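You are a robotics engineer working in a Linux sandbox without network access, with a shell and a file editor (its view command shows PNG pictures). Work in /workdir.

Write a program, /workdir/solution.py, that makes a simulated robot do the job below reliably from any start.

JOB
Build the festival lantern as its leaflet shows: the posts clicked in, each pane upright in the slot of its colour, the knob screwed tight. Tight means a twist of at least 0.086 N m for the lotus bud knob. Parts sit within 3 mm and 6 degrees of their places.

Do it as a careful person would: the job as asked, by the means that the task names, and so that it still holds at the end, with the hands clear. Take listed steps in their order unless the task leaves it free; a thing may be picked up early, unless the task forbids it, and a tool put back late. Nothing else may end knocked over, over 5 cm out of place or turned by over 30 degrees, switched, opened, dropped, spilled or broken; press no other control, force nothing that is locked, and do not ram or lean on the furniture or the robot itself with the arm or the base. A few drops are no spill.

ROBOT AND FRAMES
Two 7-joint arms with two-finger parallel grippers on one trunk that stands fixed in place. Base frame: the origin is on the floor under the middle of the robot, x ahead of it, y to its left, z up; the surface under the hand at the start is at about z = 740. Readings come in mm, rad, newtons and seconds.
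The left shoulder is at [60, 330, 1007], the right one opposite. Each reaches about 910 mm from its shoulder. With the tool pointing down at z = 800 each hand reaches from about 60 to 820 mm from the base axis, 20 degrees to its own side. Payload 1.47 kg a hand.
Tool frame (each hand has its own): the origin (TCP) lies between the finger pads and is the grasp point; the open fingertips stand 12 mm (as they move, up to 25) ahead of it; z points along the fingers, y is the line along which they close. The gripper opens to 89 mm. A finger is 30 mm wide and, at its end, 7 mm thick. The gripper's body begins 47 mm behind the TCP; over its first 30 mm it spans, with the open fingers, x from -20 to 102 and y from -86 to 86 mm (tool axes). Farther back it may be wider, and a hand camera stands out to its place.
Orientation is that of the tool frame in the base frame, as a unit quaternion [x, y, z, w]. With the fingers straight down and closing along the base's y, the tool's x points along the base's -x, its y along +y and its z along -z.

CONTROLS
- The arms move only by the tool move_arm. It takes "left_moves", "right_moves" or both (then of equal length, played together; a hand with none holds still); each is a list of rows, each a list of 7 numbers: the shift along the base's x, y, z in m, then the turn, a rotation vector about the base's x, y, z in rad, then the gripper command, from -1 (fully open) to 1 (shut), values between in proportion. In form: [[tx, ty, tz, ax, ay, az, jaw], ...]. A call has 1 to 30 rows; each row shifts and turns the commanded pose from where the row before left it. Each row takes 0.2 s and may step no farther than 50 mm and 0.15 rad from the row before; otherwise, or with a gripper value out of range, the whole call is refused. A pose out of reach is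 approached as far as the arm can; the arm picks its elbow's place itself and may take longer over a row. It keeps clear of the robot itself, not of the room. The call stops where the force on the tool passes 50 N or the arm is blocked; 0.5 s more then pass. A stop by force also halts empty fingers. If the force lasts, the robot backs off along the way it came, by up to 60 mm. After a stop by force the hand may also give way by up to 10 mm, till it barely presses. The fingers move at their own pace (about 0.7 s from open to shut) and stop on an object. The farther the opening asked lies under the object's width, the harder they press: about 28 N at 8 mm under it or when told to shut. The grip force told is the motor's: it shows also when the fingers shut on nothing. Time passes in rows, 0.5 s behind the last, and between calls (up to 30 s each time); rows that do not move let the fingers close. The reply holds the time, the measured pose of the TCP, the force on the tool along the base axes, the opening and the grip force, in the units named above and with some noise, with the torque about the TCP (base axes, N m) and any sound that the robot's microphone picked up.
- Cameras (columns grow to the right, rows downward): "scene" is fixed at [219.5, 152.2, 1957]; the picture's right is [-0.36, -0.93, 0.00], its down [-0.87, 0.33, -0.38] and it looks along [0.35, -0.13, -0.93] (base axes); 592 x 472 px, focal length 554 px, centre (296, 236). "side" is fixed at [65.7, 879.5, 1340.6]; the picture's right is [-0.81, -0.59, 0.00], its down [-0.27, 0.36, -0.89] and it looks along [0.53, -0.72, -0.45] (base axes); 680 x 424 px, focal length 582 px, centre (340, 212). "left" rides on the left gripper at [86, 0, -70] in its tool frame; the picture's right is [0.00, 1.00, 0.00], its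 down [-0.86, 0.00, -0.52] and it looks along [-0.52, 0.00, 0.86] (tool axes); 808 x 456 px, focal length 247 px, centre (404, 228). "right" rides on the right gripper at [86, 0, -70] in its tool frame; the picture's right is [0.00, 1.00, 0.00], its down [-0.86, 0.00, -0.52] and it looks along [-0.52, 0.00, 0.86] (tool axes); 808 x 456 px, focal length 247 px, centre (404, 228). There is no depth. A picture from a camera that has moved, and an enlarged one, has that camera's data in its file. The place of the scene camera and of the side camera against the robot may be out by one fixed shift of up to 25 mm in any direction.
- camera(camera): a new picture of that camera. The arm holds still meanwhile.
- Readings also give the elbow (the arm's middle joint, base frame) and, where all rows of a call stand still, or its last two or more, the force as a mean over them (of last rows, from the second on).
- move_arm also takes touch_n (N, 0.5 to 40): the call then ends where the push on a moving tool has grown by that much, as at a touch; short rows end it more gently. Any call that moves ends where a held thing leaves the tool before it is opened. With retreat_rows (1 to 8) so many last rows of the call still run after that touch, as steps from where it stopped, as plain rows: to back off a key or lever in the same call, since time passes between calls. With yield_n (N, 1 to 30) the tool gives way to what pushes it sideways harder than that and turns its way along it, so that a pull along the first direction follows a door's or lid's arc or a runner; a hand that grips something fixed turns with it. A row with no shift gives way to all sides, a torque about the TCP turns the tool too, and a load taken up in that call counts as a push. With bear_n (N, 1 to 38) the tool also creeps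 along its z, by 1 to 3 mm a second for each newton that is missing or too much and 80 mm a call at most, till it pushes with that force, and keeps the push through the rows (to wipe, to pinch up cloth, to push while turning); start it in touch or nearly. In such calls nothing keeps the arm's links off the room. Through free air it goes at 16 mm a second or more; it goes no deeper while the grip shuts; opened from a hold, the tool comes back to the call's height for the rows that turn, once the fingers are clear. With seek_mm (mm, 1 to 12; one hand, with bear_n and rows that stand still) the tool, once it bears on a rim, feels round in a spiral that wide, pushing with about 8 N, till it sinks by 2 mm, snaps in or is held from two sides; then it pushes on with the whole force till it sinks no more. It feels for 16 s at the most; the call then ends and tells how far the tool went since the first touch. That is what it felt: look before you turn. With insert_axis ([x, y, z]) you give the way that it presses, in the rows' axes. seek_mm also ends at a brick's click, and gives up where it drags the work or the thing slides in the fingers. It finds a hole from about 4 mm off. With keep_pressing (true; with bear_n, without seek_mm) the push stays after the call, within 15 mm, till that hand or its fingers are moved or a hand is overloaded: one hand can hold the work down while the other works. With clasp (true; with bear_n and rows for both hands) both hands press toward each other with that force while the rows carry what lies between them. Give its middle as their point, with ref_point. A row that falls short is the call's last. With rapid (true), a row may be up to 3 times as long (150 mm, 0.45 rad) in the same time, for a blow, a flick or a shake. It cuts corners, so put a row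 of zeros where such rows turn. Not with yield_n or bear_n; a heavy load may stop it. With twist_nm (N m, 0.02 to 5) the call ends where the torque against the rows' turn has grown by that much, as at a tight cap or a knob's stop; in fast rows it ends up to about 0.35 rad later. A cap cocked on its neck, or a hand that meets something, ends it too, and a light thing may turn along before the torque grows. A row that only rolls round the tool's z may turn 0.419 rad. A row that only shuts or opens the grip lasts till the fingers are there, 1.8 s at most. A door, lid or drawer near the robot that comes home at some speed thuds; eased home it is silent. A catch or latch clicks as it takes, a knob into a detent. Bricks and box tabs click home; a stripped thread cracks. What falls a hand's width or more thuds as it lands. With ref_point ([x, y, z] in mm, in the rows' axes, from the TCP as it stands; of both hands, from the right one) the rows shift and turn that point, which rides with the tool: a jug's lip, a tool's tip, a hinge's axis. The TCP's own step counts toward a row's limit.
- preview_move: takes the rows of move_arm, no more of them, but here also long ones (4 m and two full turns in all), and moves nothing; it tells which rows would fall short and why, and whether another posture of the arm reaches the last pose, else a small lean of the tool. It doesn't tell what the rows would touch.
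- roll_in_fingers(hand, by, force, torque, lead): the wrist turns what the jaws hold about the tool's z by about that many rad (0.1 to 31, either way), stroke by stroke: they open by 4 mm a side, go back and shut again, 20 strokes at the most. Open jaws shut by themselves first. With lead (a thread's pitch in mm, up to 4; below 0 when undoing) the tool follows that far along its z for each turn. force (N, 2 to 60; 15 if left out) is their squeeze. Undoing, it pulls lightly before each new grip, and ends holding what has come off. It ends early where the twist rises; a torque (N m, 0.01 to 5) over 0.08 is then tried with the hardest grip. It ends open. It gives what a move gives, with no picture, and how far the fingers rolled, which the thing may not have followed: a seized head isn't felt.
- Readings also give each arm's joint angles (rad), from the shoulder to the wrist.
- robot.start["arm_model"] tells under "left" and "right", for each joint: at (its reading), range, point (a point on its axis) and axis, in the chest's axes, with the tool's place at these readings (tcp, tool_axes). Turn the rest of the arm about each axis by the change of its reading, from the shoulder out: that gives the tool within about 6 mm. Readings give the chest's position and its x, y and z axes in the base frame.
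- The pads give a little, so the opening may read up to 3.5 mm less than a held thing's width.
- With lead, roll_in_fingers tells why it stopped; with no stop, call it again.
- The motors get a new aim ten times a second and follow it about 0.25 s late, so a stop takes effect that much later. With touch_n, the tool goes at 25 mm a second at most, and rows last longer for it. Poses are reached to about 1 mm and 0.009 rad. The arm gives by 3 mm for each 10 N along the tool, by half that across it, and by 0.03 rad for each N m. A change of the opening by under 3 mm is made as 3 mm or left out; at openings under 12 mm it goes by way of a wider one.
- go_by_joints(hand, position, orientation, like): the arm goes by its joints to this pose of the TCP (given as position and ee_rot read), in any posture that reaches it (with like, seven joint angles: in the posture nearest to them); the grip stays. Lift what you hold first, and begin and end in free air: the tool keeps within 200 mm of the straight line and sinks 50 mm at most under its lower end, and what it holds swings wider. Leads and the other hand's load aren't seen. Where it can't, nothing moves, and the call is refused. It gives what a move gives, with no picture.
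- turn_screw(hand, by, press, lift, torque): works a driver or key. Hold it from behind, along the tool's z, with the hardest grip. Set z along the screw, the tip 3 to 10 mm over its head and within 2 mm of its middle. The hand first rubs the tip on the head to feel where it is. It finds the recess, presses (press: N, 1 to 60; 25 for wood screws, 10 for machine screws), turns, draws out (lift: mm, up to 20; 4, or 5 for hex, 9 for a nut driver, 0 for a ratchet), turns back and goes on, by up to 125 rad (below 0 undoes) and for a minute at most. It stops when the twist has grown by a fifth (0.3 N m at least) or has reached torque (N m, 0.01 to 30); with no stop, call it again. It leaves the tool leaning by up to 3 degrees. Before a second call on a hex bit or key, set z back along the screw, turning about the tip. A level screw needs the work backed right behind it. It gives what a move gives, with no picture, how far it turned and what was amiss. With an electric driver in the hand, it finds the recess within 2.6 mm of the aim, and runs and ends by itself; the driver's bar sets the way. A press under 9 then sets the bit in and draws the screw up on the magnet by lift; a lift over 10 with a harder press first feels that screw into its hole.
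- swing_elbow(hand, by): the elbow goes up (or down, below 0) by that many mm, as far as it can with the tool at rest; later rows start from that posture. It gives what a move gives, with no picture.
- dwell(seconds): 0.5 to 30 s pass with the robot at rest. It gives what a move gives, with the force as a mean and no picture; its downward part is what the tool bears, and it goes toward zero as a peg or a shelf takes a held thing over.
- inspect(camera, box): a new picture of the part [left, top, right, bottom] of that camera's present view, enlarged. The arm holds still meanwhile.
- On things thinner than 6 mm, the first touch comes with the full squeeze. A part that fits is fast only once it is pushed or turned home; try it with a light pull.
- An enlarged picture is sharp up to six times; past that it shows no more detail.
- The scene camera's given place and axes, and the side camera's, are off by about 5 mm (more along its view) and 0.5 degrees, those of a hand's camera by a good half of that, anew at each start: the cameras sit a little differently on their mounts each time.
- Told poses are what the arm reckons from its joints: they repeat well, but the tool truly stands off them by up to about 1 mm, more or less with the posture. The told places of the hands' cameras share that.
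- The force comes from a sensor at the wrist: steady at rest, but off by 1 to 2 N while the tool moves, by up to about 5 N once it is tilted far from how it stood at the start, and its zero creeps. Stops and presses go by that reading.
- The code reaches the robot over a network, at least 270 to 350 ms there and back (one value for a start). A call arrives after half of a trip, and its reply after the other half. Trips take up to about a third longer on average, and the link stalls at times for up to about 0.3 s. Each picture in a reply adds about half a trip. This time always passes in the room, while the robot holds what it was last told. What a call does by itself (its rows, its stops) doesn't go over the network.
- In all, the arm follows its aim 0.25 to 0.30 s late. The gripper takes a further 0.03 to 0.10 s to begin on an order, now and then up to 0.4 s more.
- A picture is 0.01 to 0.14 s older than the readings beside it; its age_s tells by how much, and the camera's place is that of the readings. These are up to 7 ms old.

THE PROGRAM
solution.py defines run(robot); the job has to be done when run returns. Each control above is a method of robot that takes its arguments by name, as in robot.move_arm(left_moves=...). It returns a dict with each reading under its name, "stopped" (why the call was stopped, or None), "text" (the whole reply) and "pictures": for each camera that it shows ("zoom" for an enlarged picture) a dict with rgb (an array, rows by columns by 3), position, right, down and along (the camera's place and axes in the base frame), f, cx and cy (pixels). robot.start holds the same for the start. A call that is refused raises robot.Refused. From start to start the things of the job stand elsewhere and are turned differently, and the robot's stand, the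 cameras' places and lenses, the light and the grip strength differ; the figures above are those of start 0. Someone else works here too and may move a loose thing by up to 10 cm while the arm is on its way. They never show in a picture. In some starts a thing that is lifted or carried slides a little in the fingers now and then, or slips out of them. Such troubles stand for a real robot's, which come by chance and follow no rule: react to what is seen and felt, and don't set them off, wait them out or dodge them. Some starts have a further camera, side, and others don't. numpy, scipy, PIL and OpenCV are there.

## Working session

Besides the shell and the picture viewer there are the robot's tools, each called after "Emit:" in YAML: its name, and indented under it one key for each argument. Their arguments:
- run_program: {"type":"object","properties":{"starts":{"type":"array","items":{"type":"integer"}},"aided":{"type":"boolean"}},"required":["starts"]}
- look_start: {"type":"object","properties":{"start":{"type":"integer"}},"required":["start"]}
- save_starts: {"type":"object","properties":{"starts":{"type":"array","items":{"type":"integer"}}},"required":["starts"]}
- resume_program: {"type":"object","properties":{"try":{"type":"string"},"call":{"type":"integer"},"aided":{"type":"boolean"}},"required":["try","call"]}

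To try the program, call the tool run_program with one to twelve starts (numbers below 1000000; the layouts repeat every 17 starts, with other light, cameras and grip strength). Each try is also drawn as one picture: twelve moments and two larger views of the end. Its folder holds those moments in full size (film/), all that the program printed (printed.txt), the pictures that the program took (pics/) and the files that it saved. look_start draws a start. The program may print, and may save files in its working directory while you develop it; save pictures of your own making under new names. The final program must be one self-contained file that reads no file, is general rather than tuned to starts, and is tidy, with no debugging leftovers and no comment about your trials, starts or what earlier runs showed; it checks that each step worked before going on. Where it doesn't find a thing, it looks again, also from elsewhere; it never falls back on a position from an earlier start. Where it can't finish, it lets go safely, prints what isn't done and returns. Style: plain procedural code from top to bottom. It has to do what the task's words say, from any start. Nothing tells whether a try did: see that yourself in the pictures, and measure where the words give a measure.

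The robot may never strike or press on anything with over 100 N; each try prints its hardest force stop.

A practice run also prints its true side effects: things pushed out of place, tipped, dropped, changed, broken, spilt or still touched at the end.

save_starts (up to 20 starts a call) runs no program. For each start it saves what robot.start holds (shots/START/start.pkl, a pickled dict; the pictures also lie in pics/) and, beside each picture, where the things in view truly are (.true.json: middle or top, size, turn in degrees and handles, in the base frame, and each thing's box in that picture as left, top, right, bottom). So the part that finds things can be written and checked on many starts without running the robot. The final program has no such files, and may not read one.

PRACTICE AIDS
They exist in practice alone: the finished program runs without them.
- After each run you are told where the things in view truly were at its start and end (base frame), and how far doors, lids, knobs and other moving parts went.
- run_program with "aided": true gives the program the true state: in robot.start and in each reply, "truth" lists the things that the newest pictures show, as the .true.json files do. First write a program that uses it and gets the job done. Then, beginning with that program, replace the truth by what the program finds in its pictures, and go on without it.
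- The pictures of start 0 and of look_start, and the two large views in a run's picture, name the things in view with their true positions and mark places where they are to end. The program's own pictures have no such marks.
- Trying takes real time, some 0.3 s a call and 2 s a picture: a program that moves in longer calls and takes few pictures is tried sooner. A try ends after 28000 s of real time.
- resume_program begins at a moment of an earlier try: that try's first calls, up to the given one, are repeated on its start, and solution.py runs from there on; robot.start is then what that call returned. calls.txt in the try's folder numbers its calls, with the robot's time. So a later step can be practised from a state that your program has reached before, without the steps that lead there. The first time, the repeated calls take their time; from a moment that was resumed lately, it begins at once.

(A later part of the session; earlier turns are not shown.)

```bash
cd /workdir && cat src/40_vision.py src/50_find.py
```

```text
# ---------------------------------------------------------------- pictures

def camera_pose(picture):
    axes = np.array([picture["right"], picture["down"], picture["along"]], float).T
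    return vec(*picture["position"]), Rotation.from_matrix(axes).as_matrix()


def make_view(camera, picture):
    """A picture with its camera's data, colour-balanced on the table's wood."""
    view = {"camera": camera, "told": camera_pose(picture), "error": ORIGIN, "f": picture["f"],
            "centre": vec(picture["cx"], picture["cy"]) - 0.5, "maps": {},
            "rgb": np.asarray(picture["rgb"], np.float32), **robot_in_view(camera)}
    if camera not in STATE["gains"]:
        table = grid(range(260, 1000, 12), range(-620, 620, 12), [TABLE])
        table = table[in_sight(view, table, [])]
        if len(table) > 50:
            wood = np.median(sample(view["rgb"], project(view, table)), axis=0)
            STATE["gains"][camera] = (vec(130, 98, 66) / wood).astype(np.float32)
    view["rgb"] = view["rgb"] * STATE["gains"].get(camera, 1)
    return view


def robot_in_view(camera):
    """The grippers as boxes and the arms as balls, for telling what they hide from a camera."""
    grippers, balls = [], np.zeros((0, 4))
    for hand in HANDS:
        boxes = hand_boxes(STATE[hand + "_width"])
        if hand == camera:
            boxes = boxes[[0, *range(4, len(boxes))]]
        else:
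            middles, radii = arm_balls(hand, np.array([STATE[hand + "_joint angles"]]))
            balls = np.r_[balls, np.c_[middles[0], radii + 10]]
        planes = [np.r_[np.c_[-LEVEL, low], np.c_[LEVEL, -high]] for low, high in boxes]
        grippers.append((np.array(planes), tool_pose(hand), tool_pose(hand)[0], 190))
    return {"grippers": grippers, "balls": balls}


def eye_of(view):
    return compose(compose(view["told"], STATE["mounts"][view["camera"]]), view["error"])


def project(view, points):
    seen = carry(invert(eye_of(view)), points)
    return view["centre"] + view["f"] * seen[..., :2] / np.maximum(seen[..., 2:], 1)


def pixel_size(view, points):
    return np.maximum(carry(invert(eye_of(view)), points)[..., 2], 1) / view["f"]


def sample(image, pixels):
    """The image's values at any array of pixels; zero outside it."""
    flat = pixels.reshape(-1, 2).astype(np.float32)
    rows = np.resize(flat, (len(flat) // 1000 + 1, 1000, 2))
    values = cv2.remap(image, rows, None, cv2.INTER_LINEAR).reshape(-1, *image.shape[2:])
    return values[:len(flat)].reshape(pixels.shape[:-1] + image.shape[2:])


def photo(camera, points=None):
    """A new view; with points, enlarged to the part that holds them. None if they are not in it."""
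    if points is None:
        return make_view(camera, STATE["robot"].camera(camera=camera)["pictures"][camera])
    lens = lens_of(camera)
    size = vec(*lens["rgb"].shape[1::-1])
    pixels = project(lens, points)
    low, high = np.clip(pixels.min(0), 0, size), np.clip(pixels.max(0), 0, size)
    if (high - low).min() < 4:
        return None
    half = np.maximum((high - low) / 2 + 3, size / 12)
    box = np.r_[np.maximum((low + high) / 2 - half, 0), np.minimum((low + high) / 2 + half, size)]
    reply = STATE["robot"].inspect(camera=camera, box=[int(edge) for edge in box])
    return make_view(camera, reply["pictures"]["zoom"])


def lens_of(camera):
    """A camera's first view, moved to where the camera and the arms are now."""
    lens = dict(STATE["first views"][camera], **robot_in_view(camera))
    if camera in HANDS:
        first_tool = STATE["first views"][camera]["grippers"][HANDS.index(camera)][1]
        lens["told"] = compose(tool_pose(camera), compose(invert(first_tool), lens["told"]))
    return lens


def room_round(things, margin):
    """Points that enclose the things with a margin."""
    skin = skin_of(things)
    return (skin[thinned(len(skin), 300), None] + margin * np.r_[LEVEL, -LEVEL]).reshape(-1, 3)


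# ---------------------------------------------------------------- what a camera can see

def behind(solids, pose, points, eye):
    """Which points are hidden from the eye by convex solids that stand at the pose."""
    points, eye = carry(invert(pose), points), carry(invert(pose), eye)
    at_point = (solids[..., :3] @ points.T + solids[..., 3:] + 0.3).astype(np.float32)
    at_eye = (solids[..., :3] @ eye + solids[..., 3] + 0.3).astype(np.float32)[..., None]
    crossing = at_point / (at_point - at_eye + 1e-6)
    enters = np.where(at_point > 0, np.where(at_eye > 0, 2, crossing), 0).max(1)
    leaves = np.where(at_eye > 0, crossing, 1).min(1)
    return (enters < leaves).any(0)


def passes_balls(balls, points, eye):
    """For each ball (middle, radius) and each point: whether the line of sight meets the ball."""
    rays, middles = points - eye, balls[:, :3] - eye
    lengths, along = (rays * rays).sum(1), middles @ rays.T
    share = np.clip(along / lengths, 0, 1)
    gaps = (middles * middles).sum(1)[:, None] - 2 * share * along + share ** 2 * lengths
    return gaps < balls[:, 3:] ** 2


def in_picture(view, points):
    pixels = project(view, points)
    inside = ((pixels > 4) & (pixels < vec(*view["rgb"].shape[1::-1]) - 5)).all(1)
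    return inside & (pixel_size(view, points) * view["f"] > 25)


def in_sight(view, points, things):
    """Which points lie in the picture and are hidden neither by the things nor by the robot."""
    eye = eye_of(view)[0]
    seen = in_picture(view, points) & ~passes_balls(view["balls"], points, eye).any(0)
    blocks = view["grippers"] + [(thing["shape"]["solids"], thing["pose"], middle_of(thing),
                                  thing["shape"]["radius"]) for thing in things]
    balls = np.reshape([[*middle, radius] for _, _, middle, radius in blocks], (-1, 4))
    for (solids, pose, _, _), near in zip(blocks, passes_balls(balls, points, eye)):
        near &= seen
        if near.any():
            seen[near] = ~behind(solids, pose, points[near], eye)
    return seen


def with_others(view, things):
    """The things and all else that may hide them."""
    return things if view.get("alone") else things + known_things(things)


def outline(thing, eye):
    """Points with directions on the thing's edges and, as the eye sees them, its round sides."""
    shape, eye = thing["shape"], carry(invert(thing["pose"]), eye)
    middles, radius, slope = shape["rods"][:, :3], shape["rods"][:, 3], shape["rods"][:, 4]
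    to_eye = eye - middles
    cosine = (radius + slope * to_eye[:, 2]) / np.maximum(norm(to_eye[:, :2]), 1e-6)
    edges = [shape["edges"]]
    for side in (-1, 1):
        angle = np.arctan2(to_eye[:, 1], to_eye[:, 0]) + side * np.arccos(np.clip(cosine, -1, 1))
        outward = np.c_[np.cos(angle), np.sin(angle), 0 * angle]
        edges.append(np.c_[middles + radius[:, None] * outward,
                           unit(slope[:, None] * outward + UP)][np.abs(cosine) < 0.9])
    edges = np.vstack(edges)
    return carry(thing["pose"], edges[:, :3]), edges[:, 3:] @ thing["pose"][1].T


def edges_in_sight(view, things, most):
    """Edge points that the view shows, with the normals of the planes through them and the eye."""
    eye = eye_of(view)[0]
    points, directions = map(np.vstack, zip(*[outline(thing, eye) for thing in things]))
    normals = np.cross(directions, unit(points - eye))
    keep = np.flatnonzero((norm(normals) > 0.25) & in_picture(view, points))
    keep = keep[thinned(len(keep), 2 * most)]
    keep = keep[in_sight(view, points[keep], with_others(view, things))]
    keep = keep[thinned(len(keep), most)]
    return points[keep], unit(normals[keep])


def dots_in_sight(view, things, most):
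    """Points of the things' skins that the view shows, with their colours' numbers."""
    rows, total = [], sum(len(thing["shape"]["dots"]) for thing in things)
    for thing in things:
        dots = thing["shape"]["dots"]
        dots = dots[:4 * most * len(dots) // total + 1]
        points, normals = carry(thing["pose"], dots[:, :3]), dots[:, 3:6] @ thing["pose"][1].T
        colours = dots[:, 6].copy()
        if thing["colour"]:
            colours[:] = COLOUR_NAMES.index(thing["colour"])
        facing = (normals * unit(eye_of(view)[0] - points)).sum(1) > 0.15
        rows.append(np.c_[points, colours][facing])
    rows = np.vstack(rows)
    rows = rows[in_sight(view, rows[:, :3], with_others(view, things))]
    rows = rows[thinned(len(rows), most)]
    return rows[:, :3], rows[:, 3].astype(int)


def across_edges(view, normals):
    """The direction in the picture across each edge."""
    return unit((normals @ eye_of(view)[1])[:, :2])


# ---------------------------------------------------------------- colours and edges

def chroma(rgb):
    logs = np.log(rgb + 12)
    return logs[..., :2] - logs[..., 1:]


def colour_distance(tints, name):
    if name == "dyed":
        return np.min([colour_distance(tints, colour) for colour in PANE_ORDER], axis=0)
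    dull, strong = np.reshape(COLOURS[name], (2, 2)).astype(np.float32)
    share = np.clip((tints - dull) @ (strong - dull) / norm(strong - dull) ** 2, 0, 1)
    return norm(tints - dull - share[..., None] * (strong - dull))


def likeness(tints, name):
    """From 0 to 1, how much these tints are of this colour rather than of the table's."""
    own, wood = (1 / (1 + (colour_distance(tints, n) / 0.12) ** 2) for n in (name, "wood"))
    if name == "wood":
        return own
    foreign = np.clip(1 - 2.5 * wood, 0, 1)
    return 0.8 * own ** 2 / (own ** 2 + wood ** 2 + 0.05) + 0.2 * foreign


def shrunk(image, factor):
    small = cv2.resize(image, None, fx=1 / factor, fy=1 / factor, interpolation=cv2.INTER_AREA)
    return cv2.GaussianBlur(small, (0, 0), 0.6)


def scaled_map(view, name, shrink):
    """A colour's likeness, or the edges' doubled directions, in the view shrunk by a factor."""
    maps = view["maps"]
    if (name, shrink) not in maps and name == "edges":
        logs = np.log(shrunk(view["rgb"], shrink) + 25)
        across, down = cv2.Sobel(logs, -1, 1, 0) / 8, cv2.Sobel(logs, -1, 0, 1) / 8
        field = np.dstack([(across ** 2 - down ** 2).sum(2), (2 * across * down).sum(2)])
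        maps[name, shrink] = cv2.GaussianBlur(field / (norm(field)[..., None] + 0.004), (0, 0), 0.5)
    elif (name, shrink) not in maps:
        first = 2 if shrink > 3 else 1
        if (name, -first) not in maps:
            maps[name, -first] = likeness(chroma(shrunk(view["rgb"], first)), name)
        maps[name, shrink] = shrunk(maps[name, -first].astype(np.float32), shrink / first)
    return maps[name, shrink]


def sample_map(view, name, shrink, pixels):
    return sample(scaled_map(view, name, shrink), (pixels + 0.5) / shrink - 0.5)


def edge_offsets(view, points, normals, reach):
    """How far, in mm across each edge, the picture shows it from its place; and if it does."""
    if "smooth" not in view["maps"]:
        view["maps"]["smooth"] = np.log(cv2.GaussianBlur(view["rgb"], (0, 0), 0.8) + 25)
    pixels, across = project(view, points), across_edges(view, normals)
    size = pixel_size(view, points) * norm((normals @ eye_of(view)[1])[:, :2])
    width = np.maximum(reach / size, 1.2)
    steps = np.linspace(-2, 2, 33)
    line = pixels[:, None] + (width[:, None] * steps)[..., None] * across[:, None]
    slope = 0
    for aside in (-1.5, 0, 1.5):
        here = line + aside * (across[:, ::-1] * (1, -1))[:, None]
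        half = (np.maximum(width / 8, 0.8)[:, None] * across)[:, None]
        slope = slope + (sample(view["maps"]["smooth"], here + half)
                         - sample(view["maps"]["smooth"], here - half)) / 3
    slope = norm(slope)
    before, middle, after = slope[:, :-2], slope[:, 1:-1], slope[:, 2:]
    peaks = (middle > before) & (middle >= after) & (middle > 0.03)
    merit = peaks * np.minimum(middle, 0.3) * np.exp(-steps[1:-1] ** 2)
    best = np.arange(len(points)), merit.argmax(1)
    fine = 0.5 * (before - after)[best] / np.minimum((before - 2 * middle + after)[best], -1e-6)
    return (steps[1:-1][best[1]] + np.clip(fine, -1, 1) / 8) * width * size, peaks[best]


def evidence(things, views):
    """The shares of the things' edges and colours that the views bear out; the edges' count."""
    found, alike = [np.zeros(0)], [np.zeros(0)]
    for view in views:
        points, normals = edges_in_sight(view, things, 400)
        dots, colours = dots_in_sight(view, things, 200)
        if len(points) < 8 or not len(dots):
            continue
        offsets, seen = edge_offsets(view, points, normals, 1.0)
        found.append(seen & (np.abs(offsets) < 0.45 + 0.5 * pixel_size(view, points)))
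        tints = chroma(sample(view["rgb"], project(view, dots)))
        alike += [likeness(tints[colours == c], COLOUR_NAMES[c]) for c in set(colours)]
    found, alike = np.concatenate(found), np.concatenate(alike)
    return (found.mean(), alike.mean(), len(found)) if len(found) else (0.0, 0.0, 0)


# ---------------------------------------------------------------- fitting shapes to pictures

def pivot_of(thing):
    """What a thing turns about: the finger pads if it is held, else its middle."""
    if thing["host"] in HANDS:
        return carry(tool_pose(thing["host"]), vec(0, 0, 12))
    return middle_of(thing)


def surround(view, things, margin):
    """Points that the view shows just outside the things' outline."""
    skin, eye = skin_of(things), eye_of(view)
    seen = carry(invert(eye), skin[thinned(len(skin), 400)])
    depth = max(seen[:, 2].mean(), 1)
    flat = seen[:, :2] / np.maximum(seen[:, 2:], 1) * depth
    around = ring_of(1, 0, 24)[:, :2]
    farthest = flat[(around @ flat.T).argmax(1)] + margin * around
    farthest = np.r_[farthest, (farthest + np.roll(farthest, 1, 0)) / 2]
    return carry(eye, np.c_[farthest, np.full(48, depth)])


def sweep(thing, view, shifts, turns, step, most_dots, most_edges=0):
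    """Scores the thing at each shift and each turn about its pivot."""
    members, start, pivot = family(thing), thing["pose"], pivot_of(thing)
    shrink = max(1, int(step / pixel_size(view, middle_of(thing))))
    scores = np.zeros((len(turns), len(shifts)))
    for row, rotation in zip(scores, turns):
        set_pose(thing, pivoted(start, turn(rotation), pivot))
        dots, colours = dots_in_sight(view, members, most_dots)
        for colour in set(colours):
            pixels = project(view, dots[colours == colour] + shifts[:, None])
            row += sample_map(view, COLOUR_NAMES[colour], shrink, pixels).sum(1) / (len(dots) + 5)
        if thing["host"] is None:
            pixels = project(view, surround(view, members, 3 + step) + shifts[:, None])
            row += 0.4 * (sample_map(view, "wood", shrink, pixels).mean(1) - 1)
        if most_edges:
            points, normals = edges_in_sight(view, members, most_edges)
            x, y = across_edges(view, normals).T
            field = sample_map(view, "edges", shrink, project(view, points + shifts[:, None]))
            row += (field * np.c_[x * x - y * y, 2 * x * y]).sum((1, 2)) / (len(points) + 10)
    set_pose(thing, start)
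    return scores


def search(thing, views, reach, swing):
    """Moves a thing to its best place within the reach and swing, and gives the score.

    A resting thing moves in the table's plane, a held one in that of the finger pads."""
    radius, fold, axes = thing["shape"]["radius"], thing["shape"]["fold"], LEVEL
    if thing["host"] in HANDS:
        axes = tool_pose(thing["host"])[1][:, [2, 0, 1]]
    elif is_upright(thing["pose"]):
        swing = min(swing, math.pi / fold) if fold else 0.0
    finest = max(1.0, 0.7 * pixel_size(views[0], middle_of(thing)))
    while True:
        step = max(reach / 11, swing * radius / 28, finest)
        shifts = grid(span(reach, step), span(reach, step), [0]) @ axes.T
        turns = np.outer(span(swing, 2 * step / radius), axes[:, 2])
        scores = np.mean([sweep(thing, view, shifts, turns, step, 150, 250) for view in views], 0)
        row, column = np.unravel_index(scores.argmax(), scores.shape)
        set_pose(thing, shifted(pivoted(thing["pose"], turn(turns[row]), pivot_of(thing)),
                                shifts[column]))
        if step <= finest:
            return scores.max()
        reach, swing = min(reach, 2 * step), min(swing, 4 * step / radius)


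def freedom(shifts, turns, axes=LEVEL):
    """How far something may be off: mm along and degrees about these axes, as a weight matrix."""
    weights = np.zeros((6, 6))
    weights[:3, :3] = axes / np.square(shifts) @ axes.T
    weights[3:, 3:] = axes / np.square(np.multiply(turns, DEG)) @ axes.T
    return weights


def fit(views, free, reaches=(2.5, 1.5, 1.0, 0.7, 0.7)):
    """Fits things to the edges in the views by robust least squares.

    free lists (thing, pivot, freedom); each thing's riders go with it. Each view may be a little
    off as well. Gives the covariance of the things' poses."""
    weights = [weight for _, _, weight in free]
    for view in views:
        slack = (0.1, 0.03) if view["camera"] in HANDS else (2.0, 0.1)
        weights.append(freedom([slack[0]] * 3, [slack[1]] * 3))
        view["error"] = ORIGIN
    prior = np.zeros((6 * len(weights), 6 * len(weights)))
    for k, weight in enumerate(weights):
        prior[6 * k:6 * k + 6, 6 * k:6 * k + 6] = weight
    pivots = [carry(invert(thing["pose"]), pivot) for thing, pivot, _ in free]
    moved = np.zeros(len(prior))
    for reach in reaches:
        matrix, pull = prior.copy(), -prior @ moved
        for (v, view), (k, (thing, _, _)) in itertools.product(enumerate(views), enumerate(free)):
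            points, normals = edges_in_sight(view, family(thing), 500)
            if len(points) < 8:
                continue
            offsets, seen = edge_offsets(view, points, normals, reach)
            eye, size = eye_of(view), pixel_size(view, points)
            rows = np.zeros((len(points), len(weights), 6))
            rows[:, k] = np.c_[normals, np.cross(points - carry(thing["pose"], pivots[k]), normals)]
            rows[:, len(free) + v] = -np.c_[normals @ eye[1],
                                            np.cross(points - eye[0], normals) @ eye[1]]
            rows = rows.reshape(len(points), -1)
            trust = seen / (1 + (offsets / np.maximum(0.5 * reach, 0.5 * size)) ** 2)
            trust *= min(0.5, 60 / len(points)) / (0.2 ** 2 + (0.4 * size) ** 2)
            matrix += rows.T * trust @ rows
            pull += rows.T @ (trust * offsets)
        step = np.linalg.solve(matrix, pull)
        moved += step
        changes = [(change[:3], turn(change[3:])) for change in step.reshape(-1, 6)]
        for (thing, _, _), pivot, (shift, rotation) in zip(free, pivots, changes):
            pose = pivoted(thing["pose"], rotation, carry(thing["pose"], pivot))
            set_pose(thing, shifted(pose, shift))
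        for view, change in zip(views, changes[len(free):]):
            view["error"] = compose(view["error"], change)
    return np.linalg.inv(matrix)[:6 * len(free), :6 * len(free)]


def resting(thing):
    """A thing that is free only to shift and turn on what it stands on, as fit takes it."""
    yaw = 0.01 if is_upright(thing["pose"]) and not thing["shape"]["fold"] else 8
    return thing, middle_of(thing), freedom([6, 6, 0.3], [0.08, 0.08, yaw])


# ---------------------------------------------------------------- finding things

def lying(height, tilt):
    """A pose on the table with z nearly along x."""
    return vec(0, 0, TABLE + height), turn(vec(0, math.pi / 2 + tilt * DEG, 0))


def resting_poses(kind):
    """The ways in which a thing may rest on the table."""
    standing = vec(0, 0, TABLE), LEVEL
    return {"knob": [lying(12, -3.8), standing], "post": [lying(6, 0)],
            "lamp": [standing, lying(15, 0)], "drum": [standing, lying(27, 0)],
            "pane": [(vec(0, 0, TABLE + 2.5), lying(0, 0)[1] @ spin(math.pi / 2))],
            }.get(kind, [standing])


def place_middle(thing, pose, spot):
    """Puts the thing at the pose, shifted till its middle is over the spot."""
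    middle = carry(pose, thing["shape"]["middle"])
    set_pose(thing, shifted(pose, vec(spot[0] - middle[0], spot[1] - middle[1], 0)))


def at_rest(thing, pose):
    """The nearest pose to this one in which the thing rests on the table."""
    rest = max(resting_poses(thing["kind"]), key=lambda rest: -abs(rest[1][2, 2] - pose[1][2, 2]))
    up = pose[1][2]
    if is_upright(rest):
        level = UP
    elif thing["shape"]["fold"]:
        level = np.sign(up[1]) * vec(0, 1, 0)
    else:
        level = unit(up * (1, 1, 0)) * math.sqrt(1 - rest[1][2, 2] ** 2) + rest[1][2, 2] * UP
    return vec(*pose[0][:2], rest[0][2]), pose[1] @ align(level, up)


def unexplained(view, things):
    """The view with the arms, the known things and all beyond the table painted over as wood."""
    table = project(view, grid(range(210, 1091, 20), range(-670, 671, 20), [TABLE]))
    bare = np.zeros(view["rgb"].shape[:2], np.uint8)
    cv2.fillConvexPoly(bare, cv2.convexHull(table.clip(-9999, 9999).astype(np.int32)), 1)
    around = unit(grid(*[(-1, -0.4, 0.4, 1)] * 3))
    for cloud in ([skin_of([thing]) for thing in known_things(things)]
                  + [ball[:3] + ball[3] * around for ball in view["balls"]]):
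        cloud = cloud[pixel_size(view, cloud) * view["f"] > 25]
        if len(cloud):
            hull = cv2.convexHull(project(view, cloud).round().astype(np.int32))
            cv2.fillConvexPoly(bare, hull, 0)
            cv2.polylines(bare, [hull], True, 0, 3)
    rgb = np.where(bare[..., None], view["rgb"], np.float32([130, 98, 66]))
    return dict(view, rgb=rgb, maps={}, grippers=[], balls=np.zeros((0, 4)), alone=True)


def candidates(thing, view, pose, near, reach):
    """Poses like this one, within reach of a spot, at which the view has the thing's colours."""
    shape = thing["shape"]
    step = float(np.clip(shape["radius"] / 9, 5, 20))
    spots = grid(np.arange(220, 1080, step), np.arange(-670, 670, step), [TABLE])
    spots = spots[(norm(spots[:, :2] - near[:2]) < reach) & in_picture(view, spots)]
    if not len(spots):
        return []
    centre = spots[norm(spots - spots.mean(0)).argmin()]
    place_middle(thing, pose, centre)
    pose, middle = thing["pose"], middle_of(thing)
    rough = sweep(thing, view, spots - centre, [0 * UP], step, 30)[0]
    spots = spots[np.argsort(-rough)[:1500]]
    fold = shape["fold"] if is_upright(pose) else 1
    yaws = span(math.pi / fold, max(2 * step / shape["radius"], 0.2))[1:] if fold else [0.0]
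    if thing["kind"] == "leaflet":
        yaws = span(0.8, 0.1)
    scores = sweep(thing, view, spots - centre, np.outer(yaws, UP), step / 2, 100)
    best, poses = scores.max(0), []
    while len(poses) < 3 and best.max() > max(0.12, 0.6 * scores.max()):
        k = best.argmax()
        poses.append(shifted(pivoted(pose, spin(yaws[scores[:, k].argmax()]), middle),
                             spots[k] - centre))
        best[norm(spots - spots[k]) < 0.8 * shape["radius"]] = 0
    return poses


def borne_out(things, views):
    edges, colours, count = evidence(things, views)
    return count >= 20 and edges > 0.45 and colours > 0.25 and edges + colours > 0.95


def settle_on(thing, view, poses, reach, swing):
    """Fits a resting thing from the best of these poses; keeps that if the view bears it out."""
    members, start, scored = family(thing), thing["pose"], []
    for pose in poses:
        set_pose(thing, at_rest(thing, pose))
        scored.append((search(thing, [view], reach, swing), thing["pose"]))
    set_pose(thing, max(scored, key=lambda pair: pair[0])[1])
    fit([view], [resting(thing)])
    if not borne_out(members, [view]):
        set_pose(thing, start)
        return False
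    for member in members:
        member["lost"] = False
    return True


def find(thing, view, near=ORIGIN[0], reach=2000.0):
    """Looks for a thing on all the table that the view shows, then closely at likely spots."""
    start, rests, scored = thing["pose"], resting_poses(thing["kind"]), []
    blank = unexplained(view, family(thing))
    for rest in rests:
        for pose in candidates(thing, blank, rest, near, reach):
            set_pose(thing, pose)
            scored.append((search(thing, [view], thing["shape"]["radius"] / 3, 0.2),
                           thing["pose"]))
    for score, pose in sorted(scored, key=lambda pair: -pair[0])[:3]:
        set_pose(thing, pose)
        spot = middle_of(thing)
        close = photo(view["camera"], room_round(family(thing), 20)) if score > 0.3 else None
        poses, small = [pose], len(rests) > 1
        for rest in rests if small else []:
            place_middle(thing, rest, spot)
            poses.append(thing["pose"])
        if close and settle_on(thing, close, poses, 12 if small else 6, math.pi if small else 0.1):
            return True
    set_pose(thing, start)
    return False


def sort_colours(patches, views):
    """Gives each patch of points one of the panes' six colours."""
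    costs = np.zeros((len(patches), 6))
    for row, points in zip(costs, patches):
        rgb = [sample(view["rgb"], project(view, points[in_sight(view, points, known_things())]))
               for view in views]
        tints = chroma(np.vstack(rgb))
        if len(tints):
            row += [np.percentile(colour_distance(tints, colour), 35) for colour in PANE_ORDER]
    return [PANE_ORDER[k] for k in linear_sum_assignment(costs)[1]]
```

```bash
cd /workdir && cat src/55_survey.py src/60_move.py src/70_plan.py
```

```text
# ---------------------------------------------------------------- the survey

BLOCK_HOLES = [(hole, LEVEL) for hole in grid((-40, 0, 40), (-20, 20), [5])]
RACK_SLOTS = [(vec(0, 35 * k - 87.5, 6), LEVEL) for k in range(6)]
SOCKETS = [(corner, LEVEL) for corner in ring_of(POST_RING, PLATE)]
SLOTS = [(spin((60 * k + 30) * DEG) @ vec(SLOT_RING, 0, PLATE), spin((60 * k + 120) * DEG))
         for k in range(6)]


def fixed_cameras():
    return [camera for camera in ("scene", "side") if camera in STATE["mounts"]]


def loose_things():
    return [thing for thing in THINGS.values() if thing["host"] is None]


def list_things():
    for kind in ("leaflet", "base", "roof", "frame", "rack", "block", "drum", "lamp", "knob"):
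        add_thing(kind, kind)
    for k, (hole, slot) in enumerate(zip(BLOCK_HOLES, RACK_SLOTS)):
        add_thing(f"post {k + 1}", "post", hole, "block")
        add_thing(f"pane {k + 1}", "pane", slot, "rack")


def lookouts():
    """Views to search in, one after the other: the fixed cameras, then the hands from above."""
    for camera in fixed_cameras():
        yield photo(camera)
    for hand in HANDS:
        park(hand)
    for camera in fixed_cameras():
        yield photo(camera)
    for hand in HANDS:
        for x, y in ((480, 120), (640, 120), (640, 400), (400, 400)):
            if travel(hand, (vec(x, SIDE[hand] * y, 1090), tool_axes(0, 0.5))):
                yield photo(hand)
        park(hand)


def find_lost():
    """Searches for all that is lost, from one place after another."""
    views = lookouts()
    while any(thing["lost"] for thing in loose_things()):
        view = next(views, None)
        if view is None:
            return False
        for thing in loose_things():
            if thing["lost"]:
                find(thing, view)
    return True


def share_in_sight(view, things):
    """How much of what the view could show of the things is not hidden by anything else."""
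    clear = dict(view, grippers=[], balls=np.zeros((0, 4)), alone=True)
    return len(edges_in_sight(view, things, 9999)[0]) / max(
        len(edges_in_sight(clear, things, 9999)[0]), 1) * in_picture(view, skin_of(things)).mean()


def refresh(reach=4.0):
    """Checks in the scene camera that the loose things in sight still are where they were."""
    view = photo("scene")
    for thing in loose_things():
        if thing["lost"] or share_in_sight(view, family(thing)) < 0.7:
            continue
        before = thing["pose"]
        if not settle_on(thing, view, [before], reach, 0.03):
            find(thing, view, middle_of(thing), 140)
        if norm(thing["pose"][0] - before[0]) < 3:
            set_pose(thing, before)


def sight_base(camera):
    """The base's pose as a camera shows it, free in every way, with the weights of that pose."""
    base = THINGS["base"]
    start, view = base["pose"], photo(camera, room_round([base], 30))
    if view is None or share_in_sight(view, [base]) < 0.4:
        return []
    search(base, [view], 35, 0.1)
    spread = fit([view], [(base, base["pose"][0], freedom([15] * 3, [1.5] * 3))],
                 (3, 2.5, 1.5, 1.0, 0.7, 0.7, 0.7))
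    seen, good = base["pose"], borne_out([base], [view])
    set_pose(base, start)
    spread += np.linalg.inv(freedom([0.4] * 3, [0.1] * 3))
    return [(view, compose(invert(eye_of(view)), seen), np.linalg.cholesky(np.linalg.inv(spread)).T)
            ] if good else []


def solve_mounts(sightings):
    """Sets how each camera really sits, so that all sightings agree on one base on the table."""
    cameras, base = list(STATE["mounts"]), THINGS["base"]
    slack = np.concatenate([[3 if camera in HANDS else 15] * 3 + [0.4 * DEG] * 3
                            for camera in cameras])

    def unpack(numbers):
        mounts = {camera: (six[:3], turn(six[3:]))
                  for camera, six in zip(cameras, (numbers[3:] * slack).reshape(-1, 6))}
        return (vec(*numbers[:2], TABLE), spin(numbers[2] * DEG)), mounts

    def misfits(numbers):
        (position, axes), mounts = unpack(numbers)
        rows = [numbers[3:]]
        for view, seen, weights in sightings:
            pose = compose(compose(view["told"], mounts[view["camera"]]), seen)
            rows.append(weights @ np.r_[pose[0] - position, turn_of(pose[1] @ axes.T)])
        return np.concatenate(rows)

    first = np.r_[base["pose"][0][:2], heading(base["pose"][1][:, 0]) / DEG, 0 * slack]
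    solution = least_squares(misfits, first)
    if np.abs(solution.fun).max() > 5:
        return False
    pose, STATE["mounts"] = unpack(solution.x)
    shift = (pose[0] - base["pose"][0]) * (1, 1, 0)
    for thing in loose_things():
        set_pose(thing, shifted(thing["pose"], shift))
    set_pose(base, pose)
    return True


def calibrate():
    """Looks at the base with every camera, the hands' from several sides, to learn their mounts."""
    sightings = [sighting for camera in fixed_cameras() for sighting in sight_base(camera)]
    for hand in HANDS:
        toward = (THINGS["base"]["pose"][0] - shoulder(hand)) * (1, 1, 0)
        bearing, count = heading(toward), len(sightings)
        for lean, roll, height in ((0.1, 1.3, 205), (0.7, 0, 190), (0.1, -1.3, 205), (0, 0, 190)):
            spot = shoulder(hand) + unit(toward) * min(norm(toward) - 15, 640 + 120 * lean)
            axes = tool_axes(bearing, lean) @ spin(roll)
            if travel(hand, (vec(*spot[:2], TABLE + height), axes)):
                sightings += sight_base(hand)
        park(hand)
        if len(sightings) < count + 3:
            return False
    return solve_mounts(sightings)


def read_colours():
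    """Tells the panes' colours, and the colours of the base's slots."""
    panes, base = of_kind("pane"), THINGS["base"]
    views = [photo(camera, room_round(panes, 10)) for camera in fixed_cameras()]
    views = [view for view in views if view]
    for view in views:
        fit([view], [resting(THINGS["rack"])])
    fit(views, [in_holder(pane) for pane in panes], (5, 4, 2.5, 1.5, 1.0))
    bar = grid(range(-26, 27, 2), (-1, 0, 1), [118])
    for pane, colour in zip(panes, sort_colours([carry(p["pose"], bar) for p in panes], views)):
        pane["colour"] = colour
    view = photo("scene", room_round([base], 10))
    fit([view], [resting(base)])
    rails = grid(range(-24, 25, 2), (-5.2, 5.2), [11.8])
    patches = [carry(compose(base["pose"], slot), rails) for slot in SLOTS]
    STATE["slots"] = dict(zip(sort_colours(patches, [view]), SLOTS))


def in_holder(thing):
    """A part that stands in a hole or slot with some play, as fit takes it."""
    along = 2.5 if thing["kind"] == "pane" else 0.7
    lean = (4, 0.3, 1.2) if thing["kind"] == "pane" else (2, 2, 0.01)
    return thing, thing["pose"][0], freedom([along, 0.7, 0.3], lean, thing["pose"][1])


def survey():
    """Finds everything and learns how the cameras sit."""
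    list_things()
    for _ in range(3):
        if not find_lost():
            return False
        if calibrate():
            refresh(12)
            read_colours()
            return True
        for thing in THINGS.values():
            thing["lost"] = True
    return False


# ---------------------------------------------------------------- moving

def is_gripped(hand, grip):
    """Whether the fingers press on something about as wide as the grip has it."""
    width = STATE[hand + "_width"]
    return STATE[hand + "_grasp_force"] > 3 and max(grip["width"] - 5, 1) < width < grip["width"] + 4


def note(reply):
    """Takes in a reply's readings; what a hand holds goes along with it, unless it slipped out."""
    STATE.update({key: value for key, value in reply.items() if key != "pictures"})
    for hand in HANDS:
        for thing in riders(hand):
            set_pose(thing, compose(tool_pose(hand), thing["in hand"]))
            if not is_gripped(hand, thing["grip"]):
                thing.update(host=None, lost=True)


def force_on(hand):
    return vec(*STATE[hand + "_contact_force"])


def play(hand, poses, **options):
    """Leads the hand's aim through the poses, a row for each. False if it was stopped."""
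    jaw = float(np.clip(1 - 2 * STATE["opening"][hand] / OPEN, -1, 1))
    for first in range(0, len(poses), 30):
        rows = []
        for position, axes in poses[first:first + 30]:
            aim = STATE["aim"][hand]
            rows.append([*((position - aim[0]) / 1000).tolist(),
                         *turn_of(axes @ aim[1].T).round(6).tolist(), jaw])
            STATE["aim"][hand] = position, axes
        note(STATE["robot"].move_arm(**{hand + "_moves": rows}, **options))
        if STATE["stopped"]:
            STATE["aim"][hand] = tool_pose(hand)
            return False
    return True


def stand_still(hand, rows=1, **options):
    return play(hand, [STATE["aim"][hand]] * rows, **options)


def set_opening(hand, width):
    STATE["opening"][hand] = width
    stand_still(hand)


def straight(start, end, step=40.0):
    """Poses along the straight way between two poses that are turned much alike."""
    rotation = turn_of(end[1] @ start[1].T)
    count = int(max(norm(end[0] - start[0]) / step, norm(rotation) / 0.12)) + 1
    return [(start[0] + t * (end[0] - start[0]), turn(t * rotation) @ start[1])
            for t in np.arange(1, count + 1) / count]


def swept(hand, start, end, step):
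    """Poses between any two; the tool's lean and roll change apart, so the wrist never flips."""
    before, after = (np.hstack([pose[0], *split_axes(hand, pose)]) for pose in (start, end))
    change = after - before
    angle = abs(change[3] + change[7]) + norm(change[4:7]) * (1 + 0.5 * abs(change[3]))
    count = int(max(norm(change[:3]), 330 * angle, 165 * abs(change[7])) / step) + 1
    return [(p[:3], spin(p[3]) @ turn(p[4:7]) @ tool_axes(p[7]))
            for p in before + np.outer(np.arange(1, count + 1) / count, change)]


def go(hand, goal, **options):
    """A short straight move, steered by where the hand really is."""
    now, aim = tool_pose(hand), STATE["aim"][hand]
    end = aim[0] + goal[0] - now[0], goal[1] @ now[1].T @ aim[1]
    return play(hand, straight(aim, end), **options)


def off_goal(hand, goal):
    """How far the hand is from a pose, with its turn taken at an arm of 100 mm."""
    now = tool_pose(hand)
    return max(norm(now[0] - goal[0]), 100 * norm(turn_of(now[1] @ goal[1].T)))


def go_exactly(hand, goal, within=0.6, **options):
    for _ in range(3):
        if off_goal(hand, goal) > within and not go(hand, goal, **options):
            return False
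    return off_goal(hand, goal) < 3


def clearances(hand, tree, poses, width, load):
    """The room round hand, arm and load at each pose; far below zero where it is out of reach."""
    joints, strain = postures(hand, poses)
    if strain.max() > 1.03:
        return np.full(len(poses), -99.0)
    gaps = arm_gaps(tree, hand, joints)
    for k, pose in enumerate(poses):
        gaps[k] = min(gaps[k], hand_gap(tree, pose, width), *table_gaps(pose, width))
        if len(load):
            points = carry(pose, load)
            gaps[k] = min(gaps[k], load_gap(tree, points), points[:, 2].min() - TABLE)
    return gaps


def raised(hand, pose, height, by_leaning):
    """The pose lifted to a height and, to stay in reach there, drawn in or leant outward."""
    pose = shifted(pose, max(height - pose[0][2], 0) * UP)
    outward = spin(split_axes(hand, pose)[0]) @ vec(1, 0, 0)
    options = [(pose[0], turn(0.08 * k * np.cross(outward, UP)) @ pose[1]) if by_leaning
               else shifted(pose, -15 * k * outward) for k in range(12)]
    return options[np.argmin(np.maximum(postures(hand, options)[1], 0.85))]


def plan_route(hand, goal):
    """The poses to pass on a clear way to the goal, the lowest such way; None without one."""
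    start = tool_pose(hand)
    held = [member for thing in riders(hand) for member in family(thing)]
    load = carry(invert(start), skin_of(held))
    load, tree = load[thinned(len(load), 500)], obstacles(hand, held)
    width = STATE[hand + "_width"] if held else STATE["opening"][hand]
    at_ends = [max(clearances(hand, tree, [pose], width, load)[0], 1) for pose in (start, goal)]
    lowest, best = min(start[0][2], goal[0][2]), (0.0, None)
    for height, by_leaning in [(0, False), *itertools.product(range(860, 1200, 45), (False, True))]:
        if 0 < height < lowest + 15:
            continue
        stops = [raised(hand, pose, height, by_leaning) for pose in (start, goal) if height]
        stops = [start, *stops, goal]
        poses = [pose for a, b in zip(stops, stops[1:]) for pose in swept(hand, a, b, 14)]
        positions = np.array([pose[0] for pose in poses])
        wanted = np.min([0.75 * gap + 0.12 * norm(positions - end[0])
                         for gap, end in zip(at_ends, (start, goal))], axis=0).clip(max=22)
        share = (clearances(hand, tree, poses, width, load) / wanted).min()
        if share >= 1:
            return stops[1:]
        best = max(best, (share, stops[1:]), key=lambda pair: pair[0])
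    return best[1] if best[0] > 0.4 else None


def travel(hand, goal):
    """Takes the hand to a pose by a clear way. False if it did not get there."""
    stops = plan_route(hand, goal)
    if stops is None:
        return False
    poses = []
    for start, end in zip([STATE["aim"][hand]] + stops, stops):
        poses += swept(hand, start, end, 40) + [end]
    if not play(hand, poses):
        return False
    if off_goal(hand, goal) > 4:
        STATE["aim"][hand] = tool_pose(hand)
    return go_exactly(hand, goal, 1.5)


def parking_pose(hand):
    return vec(330, SIDE[hand] * 570, 1070), tool_axes(SIDE[hand] * 0.7)


def park(hand):
    """Takes the hand out of the way of the other and of the cameras."""
    return off_goal(hand, parking_pose(hand)) < 10 or travel(hand, parking_pose(hand))


def go_by_joints(hand, goal):
    """Brings the arm to a pose in free air in the elbow-up posture that the plans count on."""
    like = postures(hand, [goal])[0][0]
    try:
        note(STATE["robot"].go_by_joints(
            hand=hand, position=goal[0].tolist(), like=like.tolist(),
            orientation=Rotation.from_matrix(goal[1]).as_quat().tolist()))
    except STATE["robot"].Refused:
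        return False
    STATE["aim"][hand] = tool_pose(hand)
    return off_goal(hand, goal) < 10


def take_stock(robot):
    """Sets up the state from the robot's start."""
    STATE.clear()
    THINGS.clear()
    draw_shapes()
    note(robot.start)
    read_arm_model(robot.start)
    STATE.update({"robot": robot, "gains": {}, "opening": dict.fromkeys(HANDS, OPEN),
                  "aim": {hand: tool_pose(hand) for hand in HANDS},
                  "mounts": dict.fromkeys(robot.start["pictures"], ORIGIN)})
    STATE["first views"] = {camera: make_view(camera, picture)
                            for camera, picture in robot.start["pictures"].items()}


# ---------------------------------------------------------------- choosing grips

BACK = 65.0   # how far behind its grip the hand waits and looks

# A round part's width, the height to hold it at, the lowest that the fingers may come, and the
# angles between tool and part's axis; below zero the camera is on the side of the part's foot.
ROUND_GRIPS = {
    "lamp": (30, 22, 10.5, (45, 35, 55, 65, 75, 90)),
    "drum": (54, 27, 4, (0, 20, 35, 50, 62, 72, 90)),
    "post": (12, 115, 60, (0, 15, 30, 45, 90)),
    "frame": (32, 18, 9, (0, 15, 30, 45)),
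    "roof": (36, 36, 30.5, (0, 15, 30, 45)),
}
# The knob's grips: tilt, depth and place aside on the pads. With the second and third it can be
# taken where it lies and put down standing.
KNOB_GRIPS = ((0, 14, 0), (-30, 9.5, -7), (60, 7, 3.5), (90, 10, 0), (-90, 10, 0),
              (-60, 7, -3.5), (-120, 7, 3.5), (120, 7, -3.5), (-150, 9.5, 7))


def make_grip(point, yaw, tilt, deep, aside, width, cost):
    """A grip that has a point of the thing on the pads, so deep behind their ends and so aside."""
    axes = tool_axes(yaw * DEG, tilt * DEG)
    return {"pose": (point - axes @ vec(aside, 0, fingertip(width) - deep), axes), "tilt": tilt,
            "width": width, "opening": min(width + (12 if width < 10 else 18), OPEN), "cost": cost}


def grips_of(kind):
    """The ways to hold a kind of thing, in its own frame, the surest first."""
    grips = []
    if kind == "base":
        for tilt in (0, 30, -30, 45, -45):
            lowest = PLATE + 3 + 15 * math.sin(abs(tilt) * DEG)
            point = carry(SLOTS[0], vec(0, 0, lowest - PLATE))
            grips.append(make_grip(point, 120, tilt, 0, 0, 14.8, abs(tilt) / 100))
    elif kind == "pane":
        for tilt in (0, 15, -15, 30, -30):
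            grips.append(make_grip(vec(0, 0, 106), 0, tilt, 17, 0, 5, abs(tilt) / 40))
        for tilt, deep in ((20, 15), (35, 15), (50, 15), (65, 12), (90, 1.5)):
            grips.append(make_grip(vec(0, 0, 98), 90, tilt, deep, 0, 59, 0.6 + tilt / 100))
    elif kind == "knob":
        for k, (tilt, deep, aside) in enumerate(KNOB_GRIPS):
            grips.append(make_grip(20 * UP, 0, tilt, deep, aside, 26.6, 0.1 * k))
    else:
        width, height, lowest, tilts = ROUND_GRIPS[kind]
        for tilt, yaw in itertools.product(tilts, (0, 20, 40) if SHAPES[kind]["fold"] else (0,)):
            for deep in (22,) if tilt < 40 else (22, 13) if tilt < 90 else (min(width / 2 - 1.5, 20),):
                floor = lowest + deep * math.cos(tilt * DEG) + 15 * math.sin(tilt * DEG)
                grips.append(make_grip(max(height, floor) * UP, yaw, tilt, deep, 0, width,
                                       0.15 * tilts.index(tilt) + 5 / deep))
    return sorted(grips, key=lambda grip: grip["cost"])


def backed(tool, distance=BACK):
    return shifted(tool, -distance * tool[1][:, 2])


def best_stance(hand, tree, thing, pose, rise, grip, angles=None):
    """The easiest way to have this grip on a thing at a pose, which may be any of those that look
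    alike: its cost and that turn of the thing. There must be room to rise and to back off."""
    fold, tools = thing["shape"]["fold"] or 24, []
    for angle in angles or np.arange(fold) * 2 * math.pi / fold:
        tool = compose((pose[0], pose[1] @ spin(angle)), grip["pose"])
        tips, body = table_gaps(tool, grip["width"])
        if tips > 0.3 and body > 8 and tool[1][2, 2] < 0.1 \
                and norm(carry(tool, vec(0, 0, -247)) - shoulder(hand)) < 735:
            _, lean, roll = split_axes(hand, tool)
            cost = 0.15 * abs(roll) + 0.8 * abs(lean[0]) + 1.5 * max(lean[1], 0)
            if lean[1] < 0.65 and abs(lean[0]) < 1.0:
                tools.append((cost, angle, [tool, shifted(tool, rise * UP), backed(tool)]))
    if not tools:
        return math.inf, 0.0
    joints, strain = postures(hand, [pose for _, _, poses in tools for pose in poses])
    strain, best = strain.reshape(-1, 3).max(1), (math.inf, 0.0)
    costs = np.array([cost for cost, _, _ in tools]) + 1.5 * strain ** 3
    for k in np.argsort(costs):
        if strain[k] > 1 or costs[k] >= best[0]:
            continue
        tool, risen, behind_it = tools[k][2]
        arm = arm_gaps(tree, hand, joints[3 * k:3 * k + 3]).min()
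        gap = hand_gap(tree, tool, grip["opening"]) if arm > 4 else 0
        if gap > 1.5:
            gap = min(gap, hand_gap(tree, risen, grip["width"]) if rise else gap,
                      *(hand_gap(tree, backed(tool, back), grip["opening"]) for back in (30, BACK)))
        if gap > 1.5:
            cost = costs[k] + 0.12 * max(8 - gap, 0) + 0.05 * max(25 - arm, 0)
            best = min(best, (cost, tools[k][1]))
    return best


def best_hop(thing, start, end, known):
    """The cheapest hand and grip that serve at two stations: (cost, hand, grip, turn, turn)."""
    best = (math.inf,)
    for (g, grip), hand in itertools.product(enumerate(grips_of(thing["kind"])), HANDS):
        cost, turns = grip["cost"], []
        for station in (start, end):
            key = id(station), hand, g
            if cost >= best[0] or abs(grip["tilt"]) > station.get("steepest", 180):
                break
            if hand not in known:
                known[hand] = obstacles(hand, family(thing), parked=True)
            if key not in known:
                known[key] = best_stance(hand, known[hand], thing, station["pose"],
                                         station["rise"], grip)
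            cost += known[key][0]
            turns.append(known[key][1])
        if len(turns) == 2 and cost < best[0]:
            best = cost, hand, grip, *turns
    return best


def free_spot(hand, thing):
    """A clear spot of the table in easy reach of the hand, away from where the lantern grows."""
    skin = skin_of(known_things(family(thing)))
    spots = grid(range(290, 700, 15), range(-600, 601, 15))
    room = cKDTree(skin[:, :2]).query(spots)[0] - thing["shape"]["radius"]
    room = np.minimum(room, norm(spots - SITE[:2]) - 150 - thing["shape"]["radius"])
    return spots[(room.clip(max=110) - 0.4 * np.abs(norm(spots - shoulder(hand)[:2]) - 470)
                  - 0.1 * np.abs(spots[:, 1] - shoulder(hand)[1])).argmax()]


def way_stations(thing):
    """Places where a thing may be put down, to be taken again by another grip."""
    if thing["kind"] in ("pane", "post"):
        holder, seats = ("rack", RACK_SLOTS) if thing["kind"] == "pane" else ("block", BLOCK_HOLES)
        taken = [rider["pose"][0] for rider in riders(holder)]
        return [{"host": holder, "seat": seat, "pose": compose(THINGS[holder]["pose"], seat),
                 "entry": 17, "rise": 24, "size": 42, "short": 2.0} for seat in seats
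                if all(norm(carry(THINGS[holder]["pose"], seat[0]) - p) > 15 for p in taken)]
    stations = []
    for hand in HANDS:
        spot = free_spot(hand, thing)
        bearing = heading(spot - shoulder(hand)[:2])
        for position, axes in resting_poses(thing["kind"]):
            for yaw in (0,) if is_upright((position, axes)) else (bearing, bearing + math.pi):
                stations.append({"host": None, "entry": 0, "rise": 15,
                                 "pose": (vec(*spot, position[2]), spin(yaw) @ axes)})
    return stations


def plan_move(thing, goals):
    """The first hop of the cheapest way to one of the goals: (station, hand, grip, turn, turn)."""
    here, known = {"pose": thing["pose"], "rise": rise_of(thing)}, {}

    def onward(start, hops):
        """The cost of the best way on from a station in so many hops, with its first hop."""
        best = math.inf, None
        for station in goals if hops == 1 else stations:
            cost, *hop = best_hop(thing, start, station, known)
            if hops > 1 and cost < best[0]:
                cost += 1.5 + onward(station, hops - 1)[0]
            if cost < best[0]:
                best = cost, (station, *hop)
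        return best

    best = onward(here, 1)
    if best[0] > 4:
        stations = way_stations(thing)
        best = min(best, onward(here, 2), key=lambda way: way[0])
        if best[0] > 7:
            best = min(best, onward(here, 3), key=lambda way: way[0])
    return best[1]


def plan_slide(thing, spot):
    """The hand, grip and turn with which a thing is best slid to a spot, unturned."""
    best, way = (math.inf, None, None, 0.0), straight(thing["pose"], (spot, thing["pose"][1]), 70)
    for hand in HANDS:
        tree = obstacles(hand, family(thing), parked=True)
        whole = obstacles(hand, parked=True)
        for grip, angle in itertools.product(grips_of(thing["kind"]), np.arange(6) * 60 * DEG):
            cost = grip["cost"] + best_stance(hand, whole, thing, thing["pose"], 0, grip, [angle])[0]
            if cost < best[0]:
                cost += max(best_stance(hand, tree, thing, pose, 0, grip, [angle])[0] for pose in way)
            if cost < best[0]:
                best = cost, hand, grip, angle
    return best[1:]


def rise_of(thing):
    """How far a thing must be drawn straight up to be free."""
    return thing["goal"]["rise"] if in_lantern(thing) else 25 if thing["host"] else 12


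def in_lantern(thing):
    return thing["host"] is not None and any(thing is part for part in family(THINGS["base"]))
```

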